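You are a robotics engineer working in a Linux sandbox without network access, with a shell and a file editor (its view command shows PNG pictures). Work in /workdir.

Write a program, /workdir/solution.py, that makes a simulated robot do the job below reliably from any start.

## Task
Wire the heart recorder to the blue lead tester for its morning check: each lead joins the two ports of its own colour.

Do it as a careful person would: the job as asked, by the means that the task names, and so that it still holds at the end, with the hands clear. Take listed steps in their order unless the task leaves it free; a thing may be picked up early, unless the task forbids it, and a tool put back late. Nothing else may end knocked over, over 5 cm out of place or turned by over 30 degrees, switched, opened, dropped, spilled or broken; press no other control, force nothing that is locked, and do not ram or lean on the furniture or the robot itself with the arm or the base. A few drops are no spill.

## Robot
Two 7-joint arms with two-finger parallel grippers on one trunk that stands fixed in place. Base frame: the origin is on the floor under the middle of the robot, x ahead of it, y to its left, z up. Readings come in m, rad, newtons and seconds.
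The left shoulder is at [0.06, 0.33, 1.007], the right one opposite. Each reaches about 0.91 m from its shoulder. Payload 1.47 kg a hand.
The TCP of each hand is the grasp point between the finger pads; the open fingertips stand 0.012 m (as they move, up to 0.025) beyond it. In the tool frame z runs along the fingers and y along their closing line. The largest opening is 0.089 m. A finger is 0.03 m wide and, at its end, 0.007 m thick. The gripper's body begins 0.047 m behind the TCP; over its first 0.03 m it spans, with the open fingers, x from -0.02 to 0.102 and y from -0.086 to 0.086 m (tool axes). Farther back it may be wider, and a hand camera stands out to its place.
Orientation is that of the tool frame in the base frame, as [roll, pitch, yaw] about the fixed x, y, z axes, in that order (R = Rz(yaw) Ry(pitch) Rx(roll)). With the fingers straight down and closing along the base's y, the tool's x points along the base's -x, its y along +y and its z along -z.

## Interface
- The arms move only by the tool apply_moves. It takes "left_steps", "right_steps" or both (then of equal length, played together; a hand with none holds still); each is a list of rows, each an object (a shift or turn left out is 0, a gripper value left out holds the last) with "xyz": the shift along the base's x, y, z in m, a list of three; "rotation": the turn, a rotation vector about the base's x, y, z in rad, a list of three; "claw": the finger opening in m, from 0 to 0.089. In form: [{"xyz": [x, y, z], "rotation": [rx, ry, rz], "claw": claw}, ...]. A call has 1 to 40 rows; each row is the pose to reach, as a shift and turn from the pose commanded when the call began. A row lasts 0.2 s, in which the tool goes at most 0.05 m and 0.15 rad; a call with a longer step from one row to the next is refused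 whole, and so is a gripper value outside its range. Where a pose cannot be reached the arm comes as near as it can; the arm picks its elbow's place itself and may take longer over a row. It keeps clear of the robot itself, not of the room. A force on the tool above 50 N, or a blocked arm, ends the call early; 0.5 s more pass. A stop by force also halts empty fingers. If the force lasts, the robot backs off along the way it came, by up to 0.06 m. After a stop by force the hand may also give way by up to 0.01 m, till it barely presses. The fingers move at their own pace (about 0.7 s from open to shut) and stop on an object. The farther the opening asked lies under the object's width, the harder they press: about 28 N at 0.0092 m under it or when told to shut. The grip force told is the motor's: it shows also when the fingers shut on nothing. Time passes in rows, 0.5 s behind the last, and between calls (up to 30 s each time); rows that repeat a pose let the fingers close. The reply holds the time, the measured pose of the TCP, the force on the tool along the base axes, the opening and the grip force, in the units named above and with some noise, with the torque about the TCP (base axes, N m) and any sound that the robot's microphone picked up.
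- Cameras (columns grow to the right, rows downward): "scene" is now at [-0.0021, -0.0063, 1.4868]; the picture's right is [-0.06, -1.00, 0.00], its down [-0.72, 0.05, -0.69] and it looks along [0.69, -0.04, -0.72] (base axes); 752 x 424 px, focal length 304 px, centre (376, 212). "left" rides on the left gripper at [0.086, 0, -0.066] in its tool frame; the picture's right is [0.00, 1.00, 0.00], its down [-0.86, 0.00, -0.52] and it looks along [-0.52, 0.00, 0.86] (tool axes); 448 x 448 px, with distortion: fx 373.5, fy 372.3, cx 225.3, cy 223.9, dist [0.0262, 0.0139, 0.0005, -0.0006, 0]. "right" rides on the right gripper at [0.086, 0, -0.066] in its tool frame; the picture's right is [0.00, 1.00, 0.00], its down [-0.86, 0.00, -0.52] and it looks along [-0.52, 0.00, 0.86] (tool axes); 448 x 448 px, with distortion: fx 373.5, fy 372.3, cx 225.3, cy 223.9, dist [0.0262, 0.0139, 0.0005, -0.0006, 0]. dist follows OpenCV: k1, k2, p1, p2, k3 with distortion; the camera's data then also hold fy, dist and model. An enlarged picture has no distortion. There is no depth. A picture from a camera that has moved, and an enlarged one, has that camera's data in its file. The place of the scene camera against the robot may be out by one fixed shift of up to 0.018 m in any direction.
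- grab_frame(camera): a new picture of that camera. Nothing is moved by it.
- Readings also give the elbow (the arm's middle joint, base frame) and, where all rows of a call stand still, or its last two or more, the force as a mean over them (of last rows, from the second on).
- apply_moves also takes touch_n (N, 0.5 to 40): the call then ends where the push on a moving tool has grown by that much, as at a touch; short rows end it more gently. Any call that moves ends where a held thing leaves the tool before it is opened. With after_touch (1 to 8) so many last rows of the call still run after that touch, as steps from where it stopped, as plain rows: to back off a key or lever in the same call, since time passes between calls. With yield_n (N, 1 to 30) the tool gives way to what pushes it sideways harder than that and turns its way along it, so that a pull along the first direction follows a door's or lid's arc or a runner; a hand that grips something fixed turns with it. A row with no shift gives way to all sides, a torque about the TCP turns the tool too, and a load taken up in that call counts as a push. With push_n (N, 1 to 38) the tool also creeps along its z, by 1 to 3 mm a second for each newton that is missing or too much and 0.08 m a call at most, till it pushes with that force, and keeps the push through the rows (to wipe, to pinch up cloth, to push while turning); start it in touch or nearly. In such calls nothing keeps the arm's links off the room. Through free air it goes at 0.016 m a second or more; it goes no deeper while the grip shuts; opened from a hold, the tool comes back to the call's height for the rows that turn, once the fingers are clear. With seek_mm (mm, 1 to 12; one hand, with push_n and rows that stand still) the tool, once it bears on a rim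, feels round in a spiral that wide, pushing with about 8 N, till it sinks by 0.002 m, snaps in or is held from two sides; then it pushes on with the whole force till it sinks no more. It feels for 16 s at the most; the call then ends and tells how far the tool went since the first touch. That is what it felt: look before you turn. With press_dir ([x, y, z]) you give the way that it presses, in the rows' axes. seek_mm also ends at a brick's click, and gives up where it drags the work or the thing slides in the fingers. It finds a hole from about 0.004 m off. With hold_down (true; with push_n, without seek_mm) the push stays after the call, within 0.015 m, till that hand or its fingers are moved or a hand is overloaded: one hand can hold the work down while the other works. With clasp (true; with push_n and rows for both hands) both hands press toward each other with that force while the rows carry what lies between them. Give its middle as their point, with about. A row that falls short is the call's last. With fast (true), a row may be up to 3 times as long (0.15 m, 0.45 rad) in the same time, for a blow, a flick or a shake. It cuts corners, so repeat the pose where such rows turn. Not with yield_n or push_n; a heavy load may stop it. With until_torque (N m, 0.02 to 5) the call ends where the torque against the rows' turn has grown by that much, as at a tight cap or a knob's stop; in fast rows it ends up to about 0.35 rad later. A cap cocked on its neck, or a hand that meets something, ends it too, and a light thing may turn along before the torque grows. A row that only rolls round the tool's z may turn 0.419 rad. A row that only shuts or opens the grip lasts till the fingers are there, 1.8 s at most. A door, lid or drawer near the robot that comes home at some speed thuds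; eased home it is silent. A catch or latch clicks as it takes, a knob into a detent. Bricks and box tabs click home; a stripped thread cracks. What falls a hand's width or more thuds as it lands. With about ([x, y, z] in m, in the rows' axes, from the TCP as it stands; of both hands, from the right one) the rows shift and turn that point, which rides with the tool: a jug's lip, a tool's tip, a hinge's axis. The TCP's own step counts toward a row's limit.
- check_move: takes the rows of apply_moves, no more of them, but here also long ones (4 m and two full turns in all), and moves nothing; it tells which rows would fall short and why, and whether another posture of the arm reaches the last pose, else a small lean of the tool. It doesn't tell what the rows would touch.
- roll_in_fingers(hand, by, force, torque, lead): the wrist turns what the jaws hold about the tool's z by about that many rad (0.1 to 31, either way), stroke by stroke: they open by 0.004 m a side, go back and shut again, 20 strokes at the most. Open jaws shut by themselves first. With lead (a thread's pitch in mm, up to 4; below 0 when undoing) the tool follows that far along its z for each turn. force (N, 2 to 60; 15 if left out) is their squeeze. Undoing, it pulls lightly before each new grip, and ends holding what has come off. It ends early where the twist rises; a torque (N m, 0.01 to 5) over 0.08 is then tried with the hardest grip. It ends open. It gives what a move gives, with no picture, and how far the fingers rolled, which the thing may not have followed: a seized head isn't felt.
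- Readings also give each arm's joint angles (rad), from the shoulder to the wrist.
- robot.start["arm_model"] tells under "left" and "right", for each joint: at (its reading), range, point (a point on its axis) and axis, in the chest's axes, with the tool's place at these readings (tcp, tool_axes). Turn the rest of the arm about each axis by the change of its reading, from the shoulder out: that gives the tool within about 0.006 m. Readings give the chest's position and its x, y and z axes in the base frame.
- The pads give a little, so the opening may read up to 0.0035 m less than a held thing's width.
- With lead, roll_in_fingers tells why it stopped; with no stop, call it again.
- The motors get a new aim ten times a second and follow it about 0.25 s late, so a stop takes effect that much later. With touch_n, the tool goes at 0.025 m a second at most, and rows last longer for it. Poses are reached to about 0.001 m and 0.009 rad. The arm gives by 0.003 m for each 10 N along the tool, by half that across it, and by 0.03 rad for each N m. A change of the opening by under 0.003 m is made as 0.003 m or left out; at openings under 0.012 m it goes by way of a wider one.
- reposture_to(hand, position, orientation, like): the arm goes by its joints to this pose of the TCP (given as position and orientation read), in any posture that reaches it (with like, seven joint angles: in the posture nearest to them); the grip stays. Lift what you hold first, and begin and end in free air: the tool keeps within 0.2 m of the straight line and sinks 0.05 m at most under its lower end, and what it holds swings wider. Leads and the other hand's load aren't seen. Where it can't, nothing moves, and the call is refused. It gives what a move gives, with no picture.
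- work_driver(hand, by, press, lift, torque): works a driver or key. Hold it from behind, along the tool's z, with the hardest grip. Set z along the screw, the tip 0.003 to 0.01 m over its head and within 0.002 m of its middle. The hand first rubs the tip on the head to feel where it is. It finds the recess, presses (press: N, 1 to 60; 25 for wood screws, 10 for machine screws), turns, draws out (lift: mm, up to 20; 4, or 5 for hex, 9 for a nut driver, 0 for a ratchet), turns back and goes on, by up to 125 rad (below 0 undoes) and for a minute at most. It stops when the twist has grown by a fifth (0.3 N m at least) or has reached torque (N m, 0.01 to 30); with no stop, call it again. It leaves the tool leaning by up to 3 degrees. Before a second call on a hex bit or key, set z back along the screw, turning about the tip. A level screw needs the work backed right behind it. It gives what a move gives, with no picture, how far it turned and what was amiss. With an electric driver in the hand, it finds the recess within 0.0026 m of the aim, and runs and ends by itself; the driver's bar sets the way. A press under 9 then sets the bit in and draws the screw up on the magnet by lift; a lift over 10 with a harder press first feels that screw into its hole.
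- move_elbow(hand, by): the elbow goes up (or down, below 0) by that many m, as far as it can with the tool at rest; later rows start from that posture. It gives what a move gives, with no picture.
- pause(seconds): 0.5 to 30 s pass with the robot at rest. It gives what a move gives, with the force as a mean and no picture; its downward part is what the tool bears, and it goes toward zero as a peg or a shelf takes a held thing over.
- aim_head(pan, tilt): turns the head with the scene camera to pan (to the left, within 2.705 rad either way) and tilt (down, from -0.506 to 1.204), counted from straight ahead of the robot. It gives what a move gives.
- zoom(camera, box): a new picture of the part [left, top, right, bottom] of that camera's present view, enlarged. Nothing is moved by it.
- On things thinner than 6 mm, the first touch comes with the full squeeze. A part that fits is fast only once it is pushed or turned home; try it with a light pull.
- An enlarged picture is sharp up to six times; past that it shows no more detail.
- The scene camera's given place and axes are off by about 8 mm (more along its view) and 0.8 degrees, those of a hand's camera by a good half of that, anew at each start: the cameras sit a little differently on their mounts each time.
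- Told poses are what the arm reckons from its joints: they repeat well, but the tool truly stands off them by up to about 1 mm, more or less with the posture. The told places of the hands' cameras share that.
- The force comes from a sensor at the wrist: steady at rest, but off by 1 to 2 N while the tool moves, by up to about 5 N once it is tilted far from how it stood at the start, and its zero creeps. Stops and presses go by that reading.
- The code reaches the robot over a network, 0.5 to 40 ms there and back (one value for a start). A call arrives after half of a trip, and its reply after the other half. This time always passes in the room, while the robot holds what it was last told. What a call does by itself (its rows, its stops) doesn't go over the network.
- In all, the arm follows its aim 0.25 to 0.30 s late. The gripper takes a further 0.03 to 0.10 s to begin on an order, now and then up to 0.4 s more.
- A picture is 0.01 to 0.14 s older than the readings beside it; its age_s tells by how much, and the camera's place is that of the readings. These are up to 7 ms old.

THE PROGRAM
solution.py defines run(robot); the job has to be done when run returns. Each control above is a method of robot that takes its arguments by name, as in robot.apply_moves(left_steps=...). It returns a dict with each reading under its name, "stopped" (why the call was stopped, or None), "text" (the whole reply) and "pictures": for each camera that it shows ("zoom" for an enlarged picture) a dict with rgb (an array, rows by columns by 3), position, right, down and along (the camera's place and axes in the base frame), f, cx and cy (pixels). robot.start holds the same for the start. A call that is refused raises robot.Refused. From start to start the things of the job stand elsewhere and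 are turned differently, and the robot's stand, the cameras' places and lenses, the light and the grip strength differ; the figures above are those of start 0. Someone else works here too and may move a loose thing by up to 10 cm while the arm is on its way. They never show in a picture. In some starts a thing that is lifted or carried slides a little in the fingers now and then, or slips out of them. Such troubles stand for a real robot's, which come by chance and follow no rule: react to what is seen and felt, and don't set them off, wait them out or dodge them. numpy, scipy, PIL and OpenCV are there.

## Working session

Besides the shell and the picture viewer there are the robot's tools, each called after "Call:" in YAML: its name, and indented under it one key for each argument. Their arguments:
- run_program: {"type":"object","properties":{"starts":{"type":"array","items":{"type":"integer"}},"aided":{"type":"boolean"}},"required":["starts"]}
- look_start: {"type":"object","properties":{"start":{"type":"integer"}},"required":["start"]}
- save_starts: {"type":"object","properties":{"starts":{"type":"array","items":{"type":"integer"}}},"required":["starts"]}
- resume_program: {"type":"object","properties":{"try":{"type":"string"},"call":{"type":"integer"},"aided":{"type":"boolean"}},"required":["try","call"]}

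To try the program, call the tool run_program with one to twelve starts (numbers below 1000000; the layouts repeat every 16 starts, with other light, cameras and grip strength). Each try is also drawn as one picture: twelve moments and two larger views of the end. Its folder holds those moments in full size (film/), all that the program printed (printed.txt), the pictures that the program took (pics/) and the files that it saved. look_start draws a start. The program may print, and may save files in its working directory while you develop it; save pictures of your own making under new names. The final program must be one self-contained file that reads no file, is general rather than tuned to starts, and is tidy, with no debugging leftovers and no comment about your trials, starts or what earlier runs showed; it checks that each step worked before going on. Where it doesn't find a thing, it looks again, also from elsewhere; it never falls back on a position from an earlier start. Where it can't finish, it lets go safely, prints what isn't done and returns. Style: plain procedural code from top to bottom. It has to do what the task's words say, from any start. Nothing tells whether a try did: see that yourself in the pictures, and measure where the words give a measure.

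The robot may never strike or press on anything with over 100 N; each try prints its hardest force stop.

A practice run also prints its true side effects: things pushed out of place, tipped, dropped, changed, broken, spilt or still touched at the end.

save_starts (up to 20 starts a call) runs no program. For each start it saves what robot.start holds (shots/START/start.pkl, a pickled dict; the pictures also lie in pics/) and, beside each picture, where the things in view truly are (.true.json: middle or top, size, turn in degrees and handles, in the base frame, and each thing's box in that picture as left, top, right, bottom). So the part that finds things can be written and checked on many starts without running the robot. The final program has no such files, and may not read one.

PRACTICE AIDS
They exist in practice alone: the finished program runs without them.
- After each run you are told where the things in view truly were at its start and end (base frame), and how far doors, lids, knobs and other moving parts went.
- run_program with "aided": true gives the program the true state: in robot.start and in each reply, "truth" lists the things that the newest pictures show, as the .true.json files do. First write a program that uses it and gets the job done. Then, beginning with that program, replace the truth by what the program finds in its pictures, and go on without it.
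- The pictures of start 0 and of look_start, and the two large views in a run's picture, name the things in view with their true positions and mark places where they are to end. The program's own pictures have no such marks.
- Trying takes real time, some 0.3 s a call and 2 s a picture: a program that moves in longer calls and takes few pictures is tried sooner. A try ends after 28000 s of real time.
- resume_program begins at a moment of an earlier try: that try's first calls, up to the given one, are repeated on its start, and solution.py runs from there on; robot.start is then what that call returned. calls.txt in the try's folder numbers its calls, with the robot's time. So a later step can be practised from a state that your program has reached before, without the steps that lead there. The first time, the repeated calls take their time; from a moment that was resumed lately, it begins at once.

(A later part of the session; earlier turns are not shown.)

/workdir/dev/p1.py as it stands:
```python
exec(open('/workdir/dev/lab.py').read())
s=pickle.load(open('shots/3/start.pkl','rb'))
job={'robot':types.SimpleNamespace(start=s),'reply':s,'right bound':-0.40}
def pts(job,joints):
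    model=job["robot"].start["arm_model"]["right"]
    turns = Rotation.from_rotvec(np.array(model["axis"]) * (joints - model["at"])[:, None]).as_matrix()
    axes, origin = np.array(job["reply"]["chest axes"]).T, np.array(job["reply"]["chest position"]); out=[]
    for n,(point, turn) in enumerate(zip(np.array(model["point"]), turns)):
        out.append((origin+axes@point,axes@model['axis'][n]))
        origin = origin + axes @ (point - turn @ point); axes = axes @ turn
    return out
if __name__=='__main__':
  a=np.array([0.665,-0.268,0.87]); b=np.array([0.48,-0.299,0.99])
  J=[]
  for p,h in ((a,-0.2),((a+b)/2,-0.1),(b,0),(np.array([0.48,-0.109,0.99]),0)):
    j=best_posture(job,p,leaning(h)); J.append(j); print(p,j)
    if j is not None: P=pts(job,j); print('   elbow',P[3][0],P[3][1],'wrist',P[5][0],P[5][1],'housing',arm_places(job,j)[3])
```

```bash
cd /workdir && cat src/40_panels.py src/50_plugs.py
```

```text
# ---------------------------------------------------------------- finding the ports

def disc_outline(heading, count):
    angles = (np.arange(count) + 0.5) * 2 * np.pi / count
    spokes = [level_axes(heading) @ [0, np.cos(angle), np.sin(angle)] for angle in angles]
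    return [(DISC_RADIUS * spoke, spoke) for spoke in spokes]


def port_place(panel, colour):
    return panel["middle"] + level_axes(panel["heading"])[:, 1] * (1.5 - panel["order"].index(colour)) * PORT_PITCH


def search_panels(job, views, middle, reach, headings, orders):
    """Rows of four discs, in one of these orders of colours, around a place: the best first."""
    found = []
    for heading in headings:
        ahead, left, _ = level_axes(heading).T
        centres = grid(middle, steps(ahead, reach[0], 0.0015), steps(-left, reach[1] + 1.5 * PORT_PITCH, PORT_PITCH / 14))
        scores = np.max([outline_scores(job, view, centres, disc_outline(heading, 8), 0.003) for view in views], axis=0)
        width = scores.shape[1] - 3 * 14
        for order in orders:
            rows = np.mean([scores[:, 14 * slot:14 * slot + width, COLOURS.index(colour)]
                            for slot, colour in enumerate(order)], axis=0)
            for _ in range(2):
                i, j = np.unravel_index(rows.argmax(), rows.shape)
                found.append({"score": rows[i, j], "middle": centres[i, j + 21], "heading": heading, "order": order})
                rows[:, max(0, j - 50):j + 50] = -1
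    return sorted(found, key=lambda panel: -panel["score"])


def disc_sightings(job, view, panel):
    """The pixel of each of the panel's discs that shows clearly, by its colour."""
    plane = (UP, level_axes(panel["heading"])[:, 1])
    outline = disc_outline(panel["heading"], 32)
    fits = {colour: fit_outline(job, view, port_place(panel, colour), plane, 0.009, outline, colour) for colour in COLOURS}
    return {colour: project(job["mount"], view, centre) for colour, (centre, score) in fits.items() if score > 0.3}


def moved_panel(panel, change):
    return dict(panel, middle=panel["middle"] + [change[0], change[1], 0], heading=panel["heading"] + change[2])


def calibrate(job, views, fingertips):
    """Fit the camera's mount, the ports' height and both panels to all that the views show."""
    discs = [(view, number, colour, pixel) for view in views for number, panel in enumerate(job["panels"])
             for colour, pixel in disc_sightings(job, view, panel).items()]

    def misfit(unknown):
        mount, rise = unknown[:6], unknown[6] * UP
        panels = [moved_panel(panel, change) for panel, change in zip(job["panels"], unknown[7:].reshape(-1, 3))]
        errors = [project(mount, view, port_place(panels[number], colour) + rise) - pixel
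                  for view, number, colour, pixel in discs]
        errors += [3 * (project(mount, view, place) - pixel) for view, place, pixel in fingertips]
        return np.concatenate(errors + [mount[:3] / 0.004, mount[3:] / 0.008])

    unknown = least_squares(misfit, np.r_[job["mount"], np.zeros(7)], loss="soft_l1", x_scale=0.001).x
    job["mount"] = unknown[:6]
    job["bench"] += unknown[6]
    for panel, change in zip(job["panels"], unknown[7:].reshape(-1, 3)):
        panel.update(moved_panel(panel, change))
        panel["middle"][2] += unknown[6]


def refit_panel(job, views, panel, colour=None):
    """Follow a small shift of the panel, minding one port above all. Tells the colours of the discs seen."""
    discs = [(view, name, pixel) for view in views for name, pixel in disc_sightings(job, view, panel).items()]

    def misfit(change):
        errors = [(project(job["mount"], view, port_place(moved_panel(panel, change), name)) - pixel)
                  * (5 if name == colour else 0.5) for view, name, pixel in discs]
        return np.concatenate(errors + [change / [0.02, 0.02, 0.02]])

    panel.update(moved_panel(panel, least_squares(misfit, np.zeros(3), loss="soft_l1", x_scale=0.001).x))
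    return [name for _, name, _ in discs]


def track_panel(job, views, panel):
    """Search around the panel's last place, and follow it if it has been moved. Tells if it had."""
    headings = panel["heading"] + np.radians(np.arange(-20, 21, 5))
    best = search_panels(job, views, panel["middle"], (0.11, 0.11), headings, [panel["order"]])[0]
    same = search_panels(job, views, panel["middle"], (0.003, 0.003), [panel["heading"]], [panel["order"]])[0]
    if best["score"] < max(0.45, same["score"] + 0.12):
        return False
    panel.update(best)
    refit_panel(job, views, panel)
    return True


def find_panels(job):
    """Look over the bench for both rows of ports, look at each from near and calibrate. Tells if both were found."""
    headings, orders = np.radians(np.arange(-32, 33, 4)), list(itertools.permutations(COLOURS))
    views, panels, fingertips = [], [], []
    for stations in (((0.51, -0.27), (0.51, -0.13), (0.51, 0.01)), ((0.58, 0.15), (0.58, -0.06), (0.58, -0.27)),
                     ((0.42, -0.27), (0.42, -0.06), (0.42, 0.15))):
        views += [take_view(job) for x, y in stations if swing(job, np.array([x, y, job["bench"] + 0.25]), leaning(0))]
        if views:
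            found = search_panels(job, views, np.array([0.72, -0.1, job["bench"] + PORT_HEIGHT]), (0.15, 0.4), headings, orders)
            panels = [found[0], next(panel for panel in found if abs(panel["middle"][1] - found[0]["middle"][1]) > 0.16)]
            if panels[1]["score"] > 0.55:
                break
    else:
        return False
    job["panels"] = sorted(panels, key=lambda panel: -panel["middle"][1])
    job["right bound"] = min(job["right bound"], job["panels"][1]["middle"][1] - 1.5 * PORT_PITCH - 0.13)
    set_claw(job, 0)
    blueness = []
    for panel in job["panels"]:
        axes = level_axes(panel["heading"])
        swing(job, panel["middle"] + axes @ [-0.14, 0, 0.10], leaning(panel["heading"]))
        views.append(take_view(job))
        fingertips.append(fingertip_sighting(job, views[-1]))
        panel.update(search_panels(job, views[-1:], panel["middle"], (0.11, 0.11), headings, orders)[0], plugged=[])
        rim = colours_at(job, views[-1], grid(panel["middle"] + 0.040 * UP, steps(UP, 0.003, 0.001), steps(axes[:, 1], 0.08, 0.002)))
        blueness.append(np.nanmedian(rim[..., 2] - rim[..., 0]))
    for panel, blue in zip(job["panels"], blueness):
        panel["name"], panel["size"] = ("tester", TESTER_SIZE) if blue == max(blueness) else ("recorder", RECORDER_SIZE)
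    calibrate(job, views, fingertips)
    return all(panel["score"] > 0.55 for panel in job["panels"])

# ---------------------------------------------------------------- finding the plugs

def obstacles(job):
    """The devices and the plugs in their ports, each as an origin, level axes and a box in them."""
    boxes = []
    for panel in job["panels"]:
        axes = level_axes(panel["heading"])
        low = np.array([0, -panel["size"][1] / 2, -PORT_HEIGHT])
        boxes.append((panel["middle"], axes, low, low + panel["size"]))
        for colour in panel["plugged"]:
            boxes.append((port_place(panel, colour), axes, np.array([-0.05, -0.007, -0.007]), np.array([0, 0.007, 0.007])))
    return boxes


def bench_map(job, view, middle, reach, step):
    """The bench from above, at the height of a lying plug: how much of each lead's colour it shows where."""
    origin = np.r_[middle[:2], job["bench"] + PLUG_RADIUS]
    points = grid(origin, steps([1, 0, 0], reach[0], step), steps([0, 1, 0], reach[1], step))
    colours = colours_at(job, view, points)
    pixels = project(job["mount"], view, points)
    behind_fingers = (pixels[..., 1] > 280) & (np.abs(pixels[..., 0] - view["centre"][0]) > 120)
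    hidden = (behind_fingers | np.isnan(colours[..., 0])).astype(np.uint8)
    for place, axes, low, high in obstacles(job):
        corners = place + np.array(list(itertools.product(*zip(low, high)))) @ axes.T
        outline = cv2.convexHull(project(job["mount"], view, corners).astype(np.int32))
        shape = cv2.fillConvexPoly(np.zeros(view["log"].shape[:2], np.uint8), outline, 1)
        hidden |= cv2.remap(shape, pixels.astype(np.float32), None, cv2.INTER_NEAREST)
    seen = hidden == 0
    seen[[0, -1]] = seen[:, [0, -1]] = False
    colours[~seen] = np.median(colours[seen], axis=0) if seen.any() else 0
    coarse = cv2.resize(colours, None, fx=step / 0.003, fy=step / 0.003, interpolation=cv2.INTER_AREA)
    ground = cv2.resize(cv2.medianBlur((coarse * 45).astype(np.uint8), 17) / np.float32(45), seen.shape[::-1])
    red, green, blue = np.moveaxis(colours - ground, -1, 0)
    plain = np.clip(1.4 - 3 * np.abs(red - green), 0, 1)
    shares = [(red - green - 0.1) / 0.5, (green - red - 0.1) / 0.5,
              plain * np.minimum((-blue - 0.03) / 0.12, (0.8 * blue - red - 0.15) / 0.2),
              plain * np.minimum((blue + 0.08) / 0.12, (1.1 * blue - red - 0.02) / 0.15)]
    shares = np.clip(np.stack(shares, -1), 0, 1) * seen[..., None]
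    return {"view": view, "points": points, "step": step, "seen": seen, "shares": shares.astype(np.float32),
            "clutter": np.where(seen, shares.max(-1), 0.2).astype(np.float32)}


def plug_parts(heading, step):
    """Masks about the middle of a plug's body: those that its colour fills, and those that it leaves bare."""
    ahead, left, _ = level_axes(heading).T
    points = grid(0, steps([1, 0, 0], 0.036, step), steps([0, 1, 0], 0.036, step))
    along, across = points @ ahead, points @ left

    def masks(boxes):
        rear, front, right, left = np.array(boxes).T[..., None, None] / 1000
        depth = np.minimum.reduce([along - rear, front - along, across - right, left - across])
        inside = np.clip(depth / step + 0.5, 0, 1).astype(np.float32)
        return inside / inside.sum((1, 2), keepdims=True)

    return masks(PLUG_FILLS), masks(PLUG_LEAVES)


def find_plugs(bench, colours):
    """The plugs on a map of the bench: colour, middle of the body, heading of the pin and a score up to 1."""
    headings = np.radians(np.arange(-180, 180, 5))
    parts = [plug_parts(heading, bench["step"]) for heading in headings]
    plugs = []
    for colour in colours:
        share = bench["shares"][..., COLOURS.index(colour)]
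        fits = np.array([cv2.filter2D(share, -1, filled.mean(0) - bare.mean(0)) for filled, bare in parts])
        for _ in range(6):
            turn, i, j = np.unravel_index(fits.argmax(), fits.shape)
            if fits.max() < 0.15:
                break
            distance = np.linalg.norm(bench["points"] - bench["points"][i, j], axis=-1)
            turns = (turn + np.arange(-3, 4)) % len(headings)
            weights = np.maximum(fits[turns][:, distance < 0.004] / fits.max() - 0.8, 0)
            weights /= weights.sum()
            patch = cv2.getRectSubPix(share, parts[0][0].shape[1:], (float(j), float(i)))
            filled, bare = (np.tensordot(masks, patch, 2) for masks in parts[turn])
            plugs.append({"colour": colour, "middle": weights.sum(0) @ bench["points"][distance < 0.004],
                          "heading": headings[turn] + weights.sum(1) @ np.radians(np.arange(-15, 16, 5)),
                          "score": (filled.min() - bare.max()) / (0.3 + 0.7 * filled.max()), "bench": bench})
            if not bench["seen"][distance < 0.019].all():
                plugs[-1]["score"] /= 2
            fits[:, distance < 0.02] = 0
    return [plug for plug in plugs if plug["score"] > 0.1]


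def survey(job, stations):
    """Look down on the bench in front of the devices, from each station: a shift from the row of ports.

    Follows the devices and gives a map for each picture.
    """
    set_claw(job, WIDE_OPEN)
    left, right = (panel["middle"] for panel in job["panels"])
    middle = np.array([min(left[0], right[0]), (left[1] + right[1]) / 2, job["bench"]])
    places = sorted((middle + station for station in stations), key=lambda place: np.linalg.norm(place - tool_pose(job)[0]))
    views = [take_view(job) for place in places if travel(job, place, 0)]
    for panel in job["panels"] if views else []:
        track_panel(job, views, panel)
    return [bench_map(job, view, view["position"] + [0.08, 0, 0], (0.16, 0.24), 0.0015) for view in views]


def open_panels(job, colour):
    return [panel for panel in job["panels"] if colour not in panel["plugged"]]


def loose_plugs(job, benches):
    """The likeliest plugs on these maps, no more of a colour than it has open ports."""
    colours = [colour for colour in COLOURS if open_panels(job, colour)]
    plugs = []
    for plug in sorted((plug for bench in benches for plug in find_plugs(bench, colours)), key=lambda plug: -plug["score"]):
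        alike = [other for other in plugs if other["colour"] == plug["colour"]]
        if (plug["score"] > 0.2 and len(alike) < len(open_panels(job, plug["colour"]))
                and all(np.linalg.norm(other["middle"] - plug["middle"]) > 0.025 for other in alike)):
            plugs.append(plug)
    return plugs


def look_closely(job, plug):
    """Find a plug again from just above it, trying several sides against glare. None if it isn't there."""
    heading = np.clip(plug["heading"], -np.pi / 2, np.pi / 2)
    best = {"score": 0.25}
    for shift in ((-0.035, 0, 0.125), (0.02, 0, 0.125), (-0.035, 0.06, 0.135), (-0.035, -0.06, 0.135)):
        if not travel(job, plug["middle"] + level_axes(heading) @ shift, heading):
            continue
        bench = bench_map(job, take_view(job), plug["middle"], (0.09, 0.09), 0.001)
        best = max([best] + find_plugs(bench, [plug["colour"]]), key=lambda found: found["score"])
        if best["score"] > 0.45:
            break
    return best if "middle" in best else None
```

```bash
cd /workdir && cat src/60_grasp.py src/70_insert.py src/80_run.py
```

```text
# ---------------------------------------------------------------- taking a plug up and laying it down

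def hand_points(opening):
    """Points all through the lower part of the hand, in tool axes."""
    z = np.linspace(HAND_SECTIONS[0, 0], HAND_SECTIONS[-1, 0], 26)[:, None, None]
    lowest, half_width = (np.interp(z, HAND_SECTIONS[:, 0], HAND_SECTIONS[:, column]) for column in (1, 2))
    x = np.linspace(0, 1, 5)[:, None] * (0.016 - lowest) + lowest
    y = np.linspace(-1, 1, 13) * (half_width + opening / 2)
    return np.stack(np.broadcast_arrays(x, y, z), -1).reshape(-1, 3)


def clearance(job, points):
    """How far these points stay from the devices and from the plugs in them, coming from above."""
    distances = []
    for place, axes, low, high in obstacles(job):
        local = (points - place) @ axes
        outside = np.maximum(np.maximum(low - local, 0) * [1, 1, 0], local - high)
        distances.append(np.linalg.norm(outside, axis=1).min())
    return min(distances)


def clutter_at(bench, points):
    """How much of any lead's colour lies at a 2-D array of points; what wasn't seen counts a little."""
    cells = ((points - bench["points"][0, 0])[..., 1::-1] / bench["step"]).astype(np.float32)
    return cv2.remap(bench["clutter"], cells, None, cv2.INTER_LINEAR, borderValue=0.2)


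def plan_grasp(job, plug, twist):
    """A grasp with the hand turned by `twist` against the plug. The cost grows with all that is in the way."""
    heading = (plug["heading"] + twist + np.pi) % (2 * np.pi) - np.pi
    axis, plug_left, _ = level_axes(plug["heading"]).T
    ahead, left, _ = level_axes(heading).T
    backwards = np.cos(twist) < 0
    pinch = plug["middle"] - (0 if backwards else BODY_AHEAD - GRIP_AHEAD) * axis
    position = np.r_[(pinch - GRIP_AHEAD * ahead)[:2], job["bench"] + FINGER_DROP]
    opening = 2 * (PLUG_RADIUS / abs(np.cos(twist)) + 0.012 * abs(np.tan(twist)) + 0.0035)
    room = clearance(job, position + hand_points(opening) @ leaning(heading).T)
    ground = grid(pinch, steps(ahead, 0.007, 0.001), steps(left, opening / 2 + 0.008, 0.001))
    beside = np.abs((ground - pinch) @ plug_left) > PLUG_RADIUS + 0.002
    clutter = np.maximum(clutter_at(plug["bench"], ground)[beside] - 0.3, 0).sum() / 8
    cost = clutter + 5 * abs(np.sin(twist)) + 8 * backwards + 300 * max(0, 0.012 - room) + 100 * (room < 0.003)
    return {"position": position, "heading": heading, "opening": opening, "backwards": backwards, "clutter": clutter,
            "cost": cost}


def best_grasp(job, plug):
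    """The cheapest grasp within the arm's reach, or None."""
    grasps = sorted((plan_grasp(job, plug, twist) for twist in np.r_[TWISTS, TWISTS + np.pi]), key=lambda grasp: grasp["cost"])
    for grasp in grasps:
        if grasp["cost"] < 100 and best_posture(job, grasp["position"], leaning(grasp["heading"])) is not None:
            return grasp
    return None


def finger_drop(opening):
    """How far the fingers reach below the TCP; they draw back as they open."""
    return FINGER_DROP - 0.010 * (opening ** 2 - (2 * PLUG_RADIUS) ** 2) / WIDE_OPEN ** 2


def touch_down(job, depth):
    """Sink slowly till the fingers touch. Gives the height of their tips, or None if nothing was felt."""
    if nudge(job, -depth * UP, step=0.0015, touch_n=2.5):
        return None
    return tool_pose(job)[0][2] - finger_drop(job["reply"]["right_finger_gap"])


def feel_bench(job, benches):
    """Touch a bare spot of the bench. All that the camera saw stands higher or lower by what this shows."""
    spots = [(clutter_at(bench, grid(spot, steps([1, 0, 0], 0.012, 0.001), steps([0, 1, 0], 0.018, 0.001))).sum(), spot)
             for panel in job["panels"] for bench in benches
             for spot in grid(panel["middle"] - level_axes(panel["heading"])[:, 0] * 0.09, steps([1, 0, 0], 0.04, 0.01),
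                              steps([0, 1, 0], 0.06, 0.01)).reshape(-1, 3)]
    spot = min(spots, key=lambda entry: entry[0])[1]
    set_claw(job, 2 * PLUG_RADIUS)
    if not travel(job, np.r_[spot[:2], job["bench"] + 0.11], 0):
        return False
    nudge(job, (FINGER_DROP - 0.09) * UP, touch_n=3)
    height = touch_down(job, 0.04)
    nudge(job, 0.09 * UP)
    if height is None:
        return False
    rise = height - job["bench"]
    job["bench"] = height
    job["mount"][:3] += rise * UP @ benches[0]["view"]["axes"]
    for panel in job["panels"]:
        panel["middle"][2] += rise
    return True


def held_width(job):
    return job["reply"]["right_finger_gap"]


def take_plug(job, grasp):
    """Pinch the plug where it lies. Gives "firm" for a hold fit to plug with, "loose" for a lesser one, or None."""
    axes = leaning(grasp["heading"])
    if not travel(job, grasp["position"] + 0.09 * UP, grasp["heading"]):
        return None
    set_claw(job, grasp["opening"])
    if not glide(job, grasp["position"] + 0.018 * UP, axes, touch_n=4):
        return None
    glide(job, grasp["position"] + 0.016 * UP, axes, rest=1)
    height = touch_down(job, 0.022)
    if height is None or height > job["bench"] + 0.009:
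        return None
    on_bench = height < job["bench"] + 0.002
    nudge(job, (FINGER_DROP - finger_drop(grasp["opening"]) + 0.0008) * UP)
    set_claw(job, 0)
    job["hang"] = tool_pose(job)[0][2] - height - PLUG_RADIUS
    if on_bench and held_width(job) > PLUG_WIDTHS[1]:
        on_bench = False
        set_claw(job, grasp["opening"])
        nudge(job, 0.0035 * UP)
        set_claw(job, 0)
    if held_width(job) < 0.004:
        return None
    return "firm" if on_bench and not grasp["backwards"] and holds_plug(job) else "loose"


def holds_plug(job):
    return PLUG_WIDTHS[0] < held_width(job) < PLUG_WIDTHS[1]


def let_go(job):
    """Open a little and rise clear of the devices."""
    set_claw(job, max(held_width(job), 2 * PLUG_RADIUS) + 0.008)
    nudge(job, max(0.02, job["bench"] + SAFE_HEIGHT - tool_pose(job)[0][2]) * UP)


def carry(job, position, heading):
    """Lift the held plug just enough to clear all in the way, and take it to above a pose. Tells if it got there."""
    here, tool = tool_pose(job)
    start = np.arctan2(tool[1, 0], tool[0, 0])
    body = np.vstack([hand_points(2 * PLUG_RADIUS), steps([1, 0, 0], 0.045, 0.005) @ leaning(0) - FINGER_DROP * UP @ leaning(0)])
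    for height in job["bench"] + np.array([0.085, 0.10, SAFE_HEIGHT]):
        path = [np.r_[(here + part * (position - here))[:2], height] + body @ leaning(start + part * (heading - start)).T
                for part in np.linspace(0, 1, 9)]
        if clearance(job, np.vstack(path)) > 0.012:
            break
    width = held_width(job)
    nudge(job, (height - here[2]) * UP, step=0.01, touch_n=5)
    return held_width(job) > width / 2 and travel(job, np.r_[position[:2], height], heading, hop=0.06)


def lay_down(job, benches, backwards=False):
    """Lay the held plug on the barest spot nearby, where it can be taken squarely."""
    here, tool = tool_pose(job)
    start = np.arctan2(tool[1, 0], tool[0, 0])
    panel = min(job["panels"], key=lambda panel: np.linalg.norm(panel["middle"] - here))
    spots = grid(panel["middle"] - level_axes(panel["heading"])[:, 0] * 0.115, steps([1, 0, 0], 0.04, 0.01),
                 steps([0, 1, 0], 0.16, 0.01)).reshape(-1, 3)
    spots = spots[np.argsort(np.linalg.norm((spots - here)[:, :2], axis=1))[:120]]
    choices = []
    for heading in np.radians([-90, 90] if backwards else [-90, -45, 0, 45, 90]):
        ahead, left, _ = level_axes(heading).T
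        for spot in spots:
            ground = grid(spot, steps(ahead, 0.03, 0.002), steps(left, 0.022, 0.002))
            clutter = min(clutter_at(bench, ground).mean() for bench in benches)
            choices.append((10 * clutter + 10 * np.linalg.norm((spot - here)[:2]) + 0.4 * abs(heading - start), spot, heading))
    for _, spot, heading in sorted(choices, key=lambda choice: choice[0]):
        position = np.r_[spot[:2], job["bench"] + FINGER_DROP] - BODY_AHEAD * level_axes(heading)[:, 0]
        if clearance(job, position + np.vstack([hand_points(0.03), [0.04, 0, 0.04]]) @ leaning(heading).T) > 0.015:
            carry(job, position, heading)
            break
    put_down(job)


def put_down(job):
    """Sink till the held plug or the fingers rest on something, and let go."""
    if held_width(job) > 0.002:
        if nudge(job, (job["bench"] + FINGER_DROP + 0.015 - tool_pose(job)[0][2]) * UP, step=0.004, touch_n=4):
            touch_down(job, 0.018)
        nudge(job, 0.001 * UP)
    let_go(job)


# ---------------------------------------------------------------- plugging in

def pin_place(job, panel, colour):
    """The tip of the held pin from the middle of a port: into it, to the left and up."""
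    tcp = (tool_pose(job)[0] - port_place(panel, colour)) @ level_axes(panel["heading"])
    return tcp + [BODY_AHEAD + PIN_TIP, 0, -job["hang"]]


def tcp_for_pin(job, panel, colour, pin):
    return port_place(panel, colour) + level_axes(panel["heading"]) @ (np.array(pin) - [BODY_AHEAD + PIN_TIP, 0, -job["hang"]])


def move_pin(job, panel, colour, pin, **options):
    return glide(job, tcp_for_pin(job, panel, colour, pin), leaning(panel["heading"]), **options)


def felt_force(job):
    return np.array(job["reply"].get("right_mean force", job["reply"]["right_force"]))


def push_felt(job, panel):
    return (job["zero force"] - felt_force(job)) @ level_axes(panel["heading"])[:, 0]


def shift_for(job, panel, force, most=4):
    """The shift that brings the pin's push up to `most` N nearer to this force, and frees it of side loads."""
    axes = level_axes(panel["heading"])
    aside = (felt_force(job) - job["zero force"]) @ axes[:, 1:]
    return axes @ np.linalg.solve(STIFFNESS, np.r_[np.clip(force - push_felt(job, panel), -most, most), 0.7 * aside])


def press(job, panel, colour, force, limit):
    """Creep on till the pin pushes with this force, passes a depth or snaps home. Gives the depth reached."""
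    for _ in range(10):
        if push_felt(job, panel) > force - 0.8 or pin_place(job, panel, colour)[0] > limit or job["snapped"] or not holds_plug(job):
            break
        nudge(job, shift_for(job, panel, force + 0.5), rest=2)
    return pin_place(job, panel, colour)[0]


def ease_off(job, panel):
    nudge(job, shift_for(job, panel, 0, most=30), step=0.003, rest=2)


def twist(job, panel, colour):
    """Twist the plug to and fro about its pin, pushing it on all the while."""
    ahead = level_axes(panel["heading"])[:, 0]
    shift = shift_for(job, panel, PUSH)
    parts = np.minimum(np.arange(1, 41) / 38, 1)
    turns = TWIST * np.sin(2 * np.pi * parts) * np.minimum(1, 4 * np.sin(np.pi * parts))
    rows = [{"xyz": (min(1, 8 * part) * shift + 0.0012 * part * ahead).tolist(), "rotation": (turn * ahead).tolist()}
            for part, turn in zip(parts, turns)]
    play(job, rows, about=(port_place(panel, colour) - tool_pose(job)[0]).tolist())


def work_in(job, panel, colour, limit, twists):
    """Push the pin on, twisting it where it sticks, till it passes a depth or snaps home. Gives the depth reached."""
    press(job, panel, colour, PUSH, limit)
    for _ in range(twists):
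        if job["snapped"] or pin_place(job, panel, colour)[0] > limit or not holds_plug(job):
            break
        twist(job, panel, colour)
    return pin_place(job, panel, colour)[0]


def face_port(job, panel, colour):
    """Bring the held plug in front of its port, and see exactly where that is. Tells if all is ready."""
    for _ in range(3):
        if not carry(job, tcp_for_pin(job, panel, colour, (-0.05, 0, 0)), panel["heading"]):
            return False
        view = take_view(job)
        if not track_panel(job, [view], panel) and colour in refit_panel(job, [view], panel, colour):
            break
    else:
        return False
    if not move_pin(job, panel, colour, (-0.03, 0, 0), step=0.005, touch_n=4):
        return False
    nudge(job, (0, 0, 0), rest=2)
    job["zero force"] = felt_force(job)
    return holds_plug(job) and colour in refit_panel(job, [take_view(job)], panel, colour)


def find_hole(job, panel, colour):
    """Feel the face beside the hole, then try spots till the pin sinks in. Gives the face's depth, or None."""
    if not move_pin(job, panel, colour, (-0.012, 0.0055, 0), step=0.004, touch_n=3):
        return None
    if move_pin(job, panel, colour, (0.005, 0.0055, 0), step=0.0015, touch_n=2.5):
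        return None
    face = press(job, panel, colour, 3.5, 0.006)
    spots = [np.array([left, up + left % 0.003 / 2]) for left in np.arange(-2, 3) * 0.0015 for up in np.arange(-5, 6) * 0.0015]
    spots.sort(key=lambda spot: np.linalg.norm(spot / [1, 2.2]))
    for spot in spots[:30]:
        nudge(job, -0.0045 * level_axes(panel["heading"])[:, 0])
        move_pin(job, panel, colour, np.r_[face - 0.003, job["aim"] + spot], rest=1)
        move_pin(job, panel, colour, np.r_[face + 0.001, job["aim"] + spot], step=0.002, rest=2)
        if press(job, panel, colour, 3.5, face + 0.003) > face + 0.0015:
            return face
        if not holds_plug(job):
            break
    return None


def regrip(job, panel, shift):
    """Leave the plug in its port and take it again, shifted: ahead, to the left and up."""
    ease_off(job, panel)
    set_claw(job, 2 * PLUG_RADIUS + 0.007)
    nudge(job, level_axes(panel["heading"]) @ shift, rest=2)
    job["zero force"] = felt_force(job)
    nudge(job, (0, 0, 0), claw=0)
    nudge(job, (0, 0, 0), rest=2)


def push_home(job, panel, colour, face):
    """Work the pin in till the plug snaps home. Tells if it did.

    Once the port holds the plug, the hand takes it deeper and farther back, clear of the face.
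    """
    if work_in(job, panel, colour, face + 0.006, 2) < face + 0.0055:
        return False
    job["aim"] = (job["aim"] + pin_place(job, panel, colour)[1:]) / 2
    for lower in (0.009, 0, 0):
        if not job["snapped"]:
            regrip(job, panel, [min(0.002 - pin_place(job, panel, colour)[0], -0.004), 0, -lower])
            work_in(job, panel, colour, 0.0125, 6)
    return job["snapped"]


def plug_in(job, panel, colour):
    """Put the held plug into its port and let go. Where that fails, back off with it. Tells if it is in."""
    if not face_port(job, panel, colour):
        return False
    job["snapped"] = False
    face = find_hole(job, panel, colour)
    if face is not None and push_home(job, panel, colour, face):
        panel["plugged"].append(colour)
        ease_off(job, panel)
        let_go(job)
        return True
    nudge(job, -0.03 * level_axes(panel["heading"])[:, 0], step=0.004)
    return False


# ---------------------------------------------------------------- the job

def panel_for(job, plug):
    """The device that this end of the lead points to, of those that still lack its colour."""
    pointed_at = plug["middle"][1] + 0.15 * np.sin(plug["heading"])
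    return min(open_panels(job, plug["colour"]), key=lambda panel: abs(port_place(panel, plug["colour"])[1] - pointed_at))


def hindrance(job, plug, other):
    """How much harder the other plug is to take once this one is in its port."""
    panel = panel_for(job, plug)
    before = min(plan_grasp(job, other, twist)["cost"] for twist in TWISTS)
    panel["plugged"].append(plug["colour"])
    after = min(plan_grasp(job, other, twist)["cost"] for twist in TWISTS)
    panel["plugged"].pop()
    left, right = (port_place(device, plug["colour"])[1] for device in job["panels"])
    under_lead = right - 0.02 < other["middle"][1] < left + 0.02
    return after - before + 1.5 * under_lead


def next_plug(job, plugs):
    """The plug to take next, and whether it is only to be moved out of the way; None if none can be taken.

    Those go first that lie clear of cables, weren't missed before and hinder the others least.
    """
    plugs = [dict(plug, grasp=best_grasp(job, plug)) for plug in plugs]
    plugs = [plug for plug in plugs if plug["grasp"] is not None]
    choices = []
    for plug in plugs:
        harms = [0 if other is plug else hindrance(job, plug, other) for other in plugs]
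        misses = sum(np.linalg.norm(place - plug["middle"]) < 0.02 for place in job["missed"])
        cost = plug["grasp"]["clutter"] + sum(harms) + 4 * misses + 20 * max(0, 0.45 - plug["score"]) - 20 * plug["middle"][0]
        shuts_in = max(harms) > 50
        choices.append((cost, plugs[np.argmax(harms)] if shuts_in else plug, shuts_in))
    return min(choices, key=lambda choice: choice[0])[1:] if choices else None


def wire_plug(job, plug, only_move, benches):
    """One go at a plug: look closely, take it, and plug it in, or else lay it where it can be taken better."""
    job["missed"].append(plug["middle"])
    plug = look_closely(job, plug)
    grasp = plug and best_grasp(job, plug)
    if grasp is None:
        return
    hold = take_plug(job, grasp)
    if hold == "firm" and not only_move and plug_in(job, panel_for(job, plug), plug["colour"]):
        return
    if hold is not None and held_width(job) > 0.002:
        lay_down(job, benches, grasp["backwards"])
    else:
        let_go(job)


def wire_leads(job):
    if not find_panels(job):
        print("Not done: the two rows of ports weren't found.")
        return
    if not feel_bench(job, survey(job, NEAR_STATIONS)):
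        print("Not done: the bench wasn't felt where it was seen.")
        return
    for _ in range(30):
        benches = survey(job, NEAR_STATIONS)
        if not any(open_panels(job, colour) for colour in COLOURS):
            print("Done: each lead joins the two ports of its colour.")
            return
        choice = next_plug(job, loose_plugs(job, benches))
        if choice is None:
            benches += survey(job, FAR_STATIONS)
            choice = next_plug(job, loose_plugs(job, benches))
        if choice is None:
            break
        wire_plug(job, *choice, benches)
    for colour in COLOURS:
        for panel in open_panels(job, colour):
            print(f"Not done: the {colour} lead isn't in the {panel['name']}.")


def run(robot):
    job = {"robot": robot, "reply": robot.start, "right bound": -0.40, "mount": np.zeros(6), "bench": USUAL_BENCH,
           "aim": np.zeros(2), "missed": [], "snapped": False}
    park_left_arm(job)
    wire_leads(job)
```

```bash
cd /workdir && cat dev/tail.py dev/sum.py dev/lab.py dev/mont.py dev/p2.py; ls dev runs; nproc
```

```text
# ---- development logging
import pickle as _pk, time as _tm, traceback as _tb
_LOG=open('log.txt','w'); _VIEWS=[]; _D=[0]; _N=[0]
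def _f(v):
    if isinstance(v,dict): return '{'+', '.join('%s:%s'%(k,_f(x)) for k,x in v.items() if k in('colour','middle','heading','score','cost','clutter','opening','backwards','name','position'))+'}'
    if isinstance(v,np.ndarray): return str(np.round(v,4).tolist()) if v.size<8 else 'arr'
    if isinstance(v,(float,np.floating)): return '%.4f'%v
    if isinstance(v,(list,tuple)): return '['+', '.join(_f(x) for x in v)+']'
    return str(v)
def _w(*a):
    print('  '*_D[0]+' '.join(map(str,a)),file=_LOG); _LOG.flush()
def _wrap(name,args=True):
    fn=globals()[name]
    def g(job,*a,**k):
        _w('>',name,*[_f(x) for x in a if args],'#%d t=%.1f'%(_N[0],job['reply']['time_s'])); _D[0]+=1
        try: r=fn(job,*a,**k)
        finally: _D[0]-=1
        _w('<',name,_f(r) if name!='survey' else len(r))
        if name in('find_panels','feel_bench'): _w('  state',_f(job['mount']*1000),_f(job['bench']),_f(job.get('panels',[])))
        if name=='take_plug': _w('  hang',_f(job.get('hang')),'gap',held_width(job))
        if name=='push_home': _w('  aim',_f(job['aim']*1000))
        if name=='press': _w('  pin',np.round(pin_place(job,a[0],a[1])*1000,1).tolist(),'F',np.round((felt_force(job)-job['zero force'])@level_axes(a[0]['heading']),1).tolist())
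        return r
    globals()[name]=g
def _wrap1(name):
    fn=globals()[name]
    def g(job,*a,**k):
        r=fn(job,*a,**k); _w('=',name,_f(r),*([_f(a[1])] if name in('refit_panel','track_panel') else []),*(['d=%.4f'%(r-job['bench'])] if name=='touch_down' and r else [])); return r
    globals()[name]=g
for _n in ('find_panels','survey','feel_bench','wire_plug','lay_down','face_port','find_hole','push_home','plug_in','put_down','let_go'): _wrap(_n,False)
for _n in ('look_closely','take_plug','carry'): _wrap(_n)
for _n in ('loose_plugs','touch_down','refit_panel','next_plug'): _wrap1(_n)
_press=press
def press(job,panel,colour,force,limit):
    job['_trace']=(panel,colour,[])
    r=_press(job,panel,colour,force,limit); tr=job.pop('_trace')[2]
    _w('press %.1f lim %.1f ->'%(force,limit*1000),np.round(pin_place(job,panel,colour)*1000,1).tolist(),' '.join(tr)); return r
_nudge=nudge
def nudge(job,*a,**k):
    r=_nudge(job,*a,**k)
    if '_trace' in job:
        p,c,t=job['_trace']; t.append('%.1f:%.1f,%.1f,%.1f'%(pin_place(job,p,c)[0]*1000,*((felt_force(job)-job['zero force'])@level_axes(p['heading']))))
    return r
_track=track_panel
def track_panel(job,views,panel):
    b=panel['middle'].copy(); r=_track(job,views,panel)
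    if r: _w('!! TRACK moved',_f(b),_f(panel))
    return r
_bp=best_posture
class _R:
    def __init__(s,rb): s.rb=rb; s.start=rb.start; s.Refused=rb.Refused
    def __getattr__(s,n):
        fn=getattr(s.rb,n)
        def g(**k):
            _N[0]+=1
            try: r=fn(**k)
            except s.rb.Refused as e: _w('!! REFUSED',n,e); raise
            if n in('grab_frame','zoom'):
                _VIEWS.append((_N[0],{k2:v for k2,v in list(r['pictures'].values())[0].items() if k2!='rgb'},r.get('truth'),{k2:_JOB[0].get(k2) for k2 in()} )); _w('pic',_N[0])
                if r.get('truth'): _w('  TRUTH',[(t['name'],t['centre'],t.get('yaw'),t.get('tilt')) for t in r['truth'] if 'plug' in t['name'] or 'tester' in t['name'] or 'recorder' in t['name']])
            else:
                ex=[l for l in r['text'].split('\n') if any(w in l for w in('leant','out of reach','sound','heard','slid','left the','thud','click'))]
                if ex or (r['stopped'] and 'as was asked' not in r['stopped']): _w('!! #%d'%_N[0],n,r['right_position'],r['right_force'],r['right_finger_gap'],r['stopped'],ex)
            return r
        return g
_JOB=[{}]; _T0=_tm.time()
_wl=wire_leads
def wire_leads(job):
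    _JOB[0]=job
    try: return _wl(job)
    finally:
        _pk.dump({k:v for k,v in job.items() if k not in('robot','reply')},open('job.pkl','wb'))
        _w('END t=%.1f calls=%d real=%.0f cpu=%.0f'%(job['reply']['time_s'],_N[0],_tm.time()-_T0,_tm.process_time()))
_run=run
def run(robot):
    try: _run(_R(robot))
    except Exception: _w(_tb.format_exc()); raise
import sys,re,glob
# one line for each go at a plug
for d in sys.argv[1:]:
  for f in sorted(glob.glob('/workdir/runs/%s*/log.txt'%d)):
    print('==',f.split('/')[-2]); cur=None; probes=0
    for l in open(f):
        s=l.strip()
        g=lambda k:(re.search(k+r':(\[[^\]]*\]|[^,}]*)',s) or [0,'?'])[1]
        if s.startswith('= next_plug'):
            cur=['%-5s'%g('colour'),'%s'%g('middle')[:-9].replace('0.','.')+']','MOVE' if s.endswith('True]') else '']; probes=0
            if 'None' in s[:20]: print('  no plug'); cur=None
        elif s.startswith('> wire_plug'): cur.append(s.split()[2])
        elif s.startswith('< look_closely'): cur.append('nolook' if 'None' in s else 's'+g('score')[1:4]); h=g('heading')
        elif s.startswith('> take_plug'): cur.append('h%d tw%d c%s/%s'%(float(h)*57.3,(float(g('heading'))-float(h))*57.3,g('clutter')[:3],g('cost')[:4]))
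        elif s.startswith('= touch_down') and cur is not None: cur.append('z'+(s.split('d=')[1][:7] if 'd=' in s else 'None'))
        elif s.startswith('< take_plug'): cur.append(s.split()[2])
        elif s.startswith('hang'): cur.append('g'+s.split()[3])
        elif s.startswith('< face_port') and 'False' in s: cur.append('NOFACE')
        elif s.startswith('< carry') and 'False' in s: cur.append('NOCARRY')
        elif s.startswith('press 3.5'): probes+=1
        elif s.startswith('< find_hole'): cur.append('p%d face%s'%(probes-1,s.split()[2]))
        elif re.match(r'press (1\d|2\d|-\d)',s): cur.append('%s>%s'%(s.split()[1][:-2],s.split('[')[1].split(',')[0]))
        elif s.startswith('< plug_in'): cur.append('OK' if 'True' in s else 'FAIL')
        elif s.startswith('> lay_down'): cur.append('LAY')
        elif s.startswith('< wire_plug'): print('  ',*cur); cur=None
        elif s.startswith('!!') or s.startswith('END') or 'Error' in s or s.startswith('Refused'): print('    ',s[:230])
import sys,pickle,glob,time,types,numpy as np,cv2
exec(''.join(open(f).read() for f in sorted(glob.glob('/workdir/src/[1-7]*.py'))),globals())
from PIL import Image
np.set_printoptions(precision=4,suppress=True,linewidth=220)
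def save(name,im): Image.fromarray(np.clip(np.nan_to_num(im),0,255).astype(np.uint8)).save('/workdir/dev/'+name)
def logs(pat='01[23]_start*'):
    for d in sorted(glob.glob('/workdir/runs/'+pat)):
        yield d.split('/')[-1],pickle.load(open(d+'/log.pkl','rb'))
def true_panels(L):
    T={}
    for e in L:
        for t in e['truth'] or []:
            if t['name'] in('heart recorder','lead tester'):
                yaw=np.radians((t['yaw']+45)%90-45); f=np.array(t['centre'])-level_axes(yaw)[:,0]*(0.12 if 'rec' in t['name'] else 0.07); f[2]=0.782
                T[t['name']]=(f,yaw)
    return [T['heart recorder'],T['lead tester']]
import sys, numpy as np, cv2
from PIL import Image
# usage: mont.py out cols scale files...
out=sys.argv[1]; cols=int(sys.argv[2]); sc=float(sys.argv[3]); fs=sys.argv[4:]
ims=[]
for f in fs:
    im=np.array(Image.open(f).convert('RGB'))
    if sc!=1: im=cv2.resize(im,None,fx=sc,fy=sc,interpolation=cv2.INTER_CUBIC if sc>1 else cv2.INTER_AREA)
    im=im.copy(); cv2.putText(im,'/'.join(f.split('/')[-1:])[:-4],(4,14),0,0.45,(255,255,0),1)
    ims.append(im)
H=max(i.shape[0] for i in ims); W=max(i.shape[1] for i in ims)
rows=(len(ims)+cols-1)//cols
m=np.zeros((rows*H,cols*W,3),np.uint8)
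for k,im in enumerate(ims):
    m[(k//cols)*H:(k//cols)*H+im.shape[0],(k%cols)*W:(k%cols)*W+im.shape[1]]=im
Image.fromarray(m).save(out)
__name__='x'; exec(open('/workdir/dev/p1.py').read())
a=np.array([2.0052,0.1937,-1.8698,2.5656,0.0678,-0.0426,0.2263]); b=np.array([-0.236,-0.5893,0.3987,2.7857,0.4588,0.2333,-0.2314])
for t in np.linspace(0,1,11):
    j=a+t*(b-a); tcp,tool,el,ho=arm_places(job,j); P=pts(job,j); print('%.1f'%t,tcp,el,ho,P[5][0])
import json
for n in range(16):
    s=pickle.load(open('shots/%d/start.pkl'%n,'rb')); job={'robot':types.SimpleNamespace(start=s),'reply':s}
    j=np.array(s['right_joint angles']); tcp,tool,el,ho=arm_places(job,j)
    T=[t for f in glob.glob('shots/%d/pics/*.true.json'%n) for t in (lambda d:d if isinstance(d,list) else d.get('things',d))(json.load(open(f)))]
    te=[t['centre'] for t in T if t['name']=='lead tester']
    print(n,np.round(j,2),'tcp',tcp.round(2),'elbow',el.round(2),'housing',ho.round(2),te[:1])
dev:
a.png
b.png
c1.py
e1.py
e2.py
e3.py
e4.py
e5.py
e6.py
e7.py
e8.py
exp_common.py
ik2.py
kin.py
lab.py
m1.py
m2.py
mont.py
montage.py
o1.txt
o2.txt
p1.py
p2.py
prof.py
scene0.png
scene1.png
sum.py
t1.py
t2.py
t3.py
t4.py
t5.py
t6.py
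t7.py
t8.py
tail.py
util.py
x1.py
x2.py
x3.py
x4.py
x5.py
x6.py
x7.py
x8.py
x9.py
x_head.py

runs:
002_start0
003_start0
004_start0
005_start0
006_start0
007_start0
008_start0
009_start0
009_start2
009_start5
009_start8
010_start3
011_start3
012_start16
012_start17
012_start18
012_start19
013_start20
013_start21
013_start22
013_start23
013_start24
013_start25
013_start26
013_start27
013_start28
013_start29
013_start30
013_start31
014_start0
015_start0
015_start1
015_start2
015_start3
016_start2
017_start2
018_start2
019_start2
020_start2
021_start2
022_start2
023_start2
024_start2
2
```

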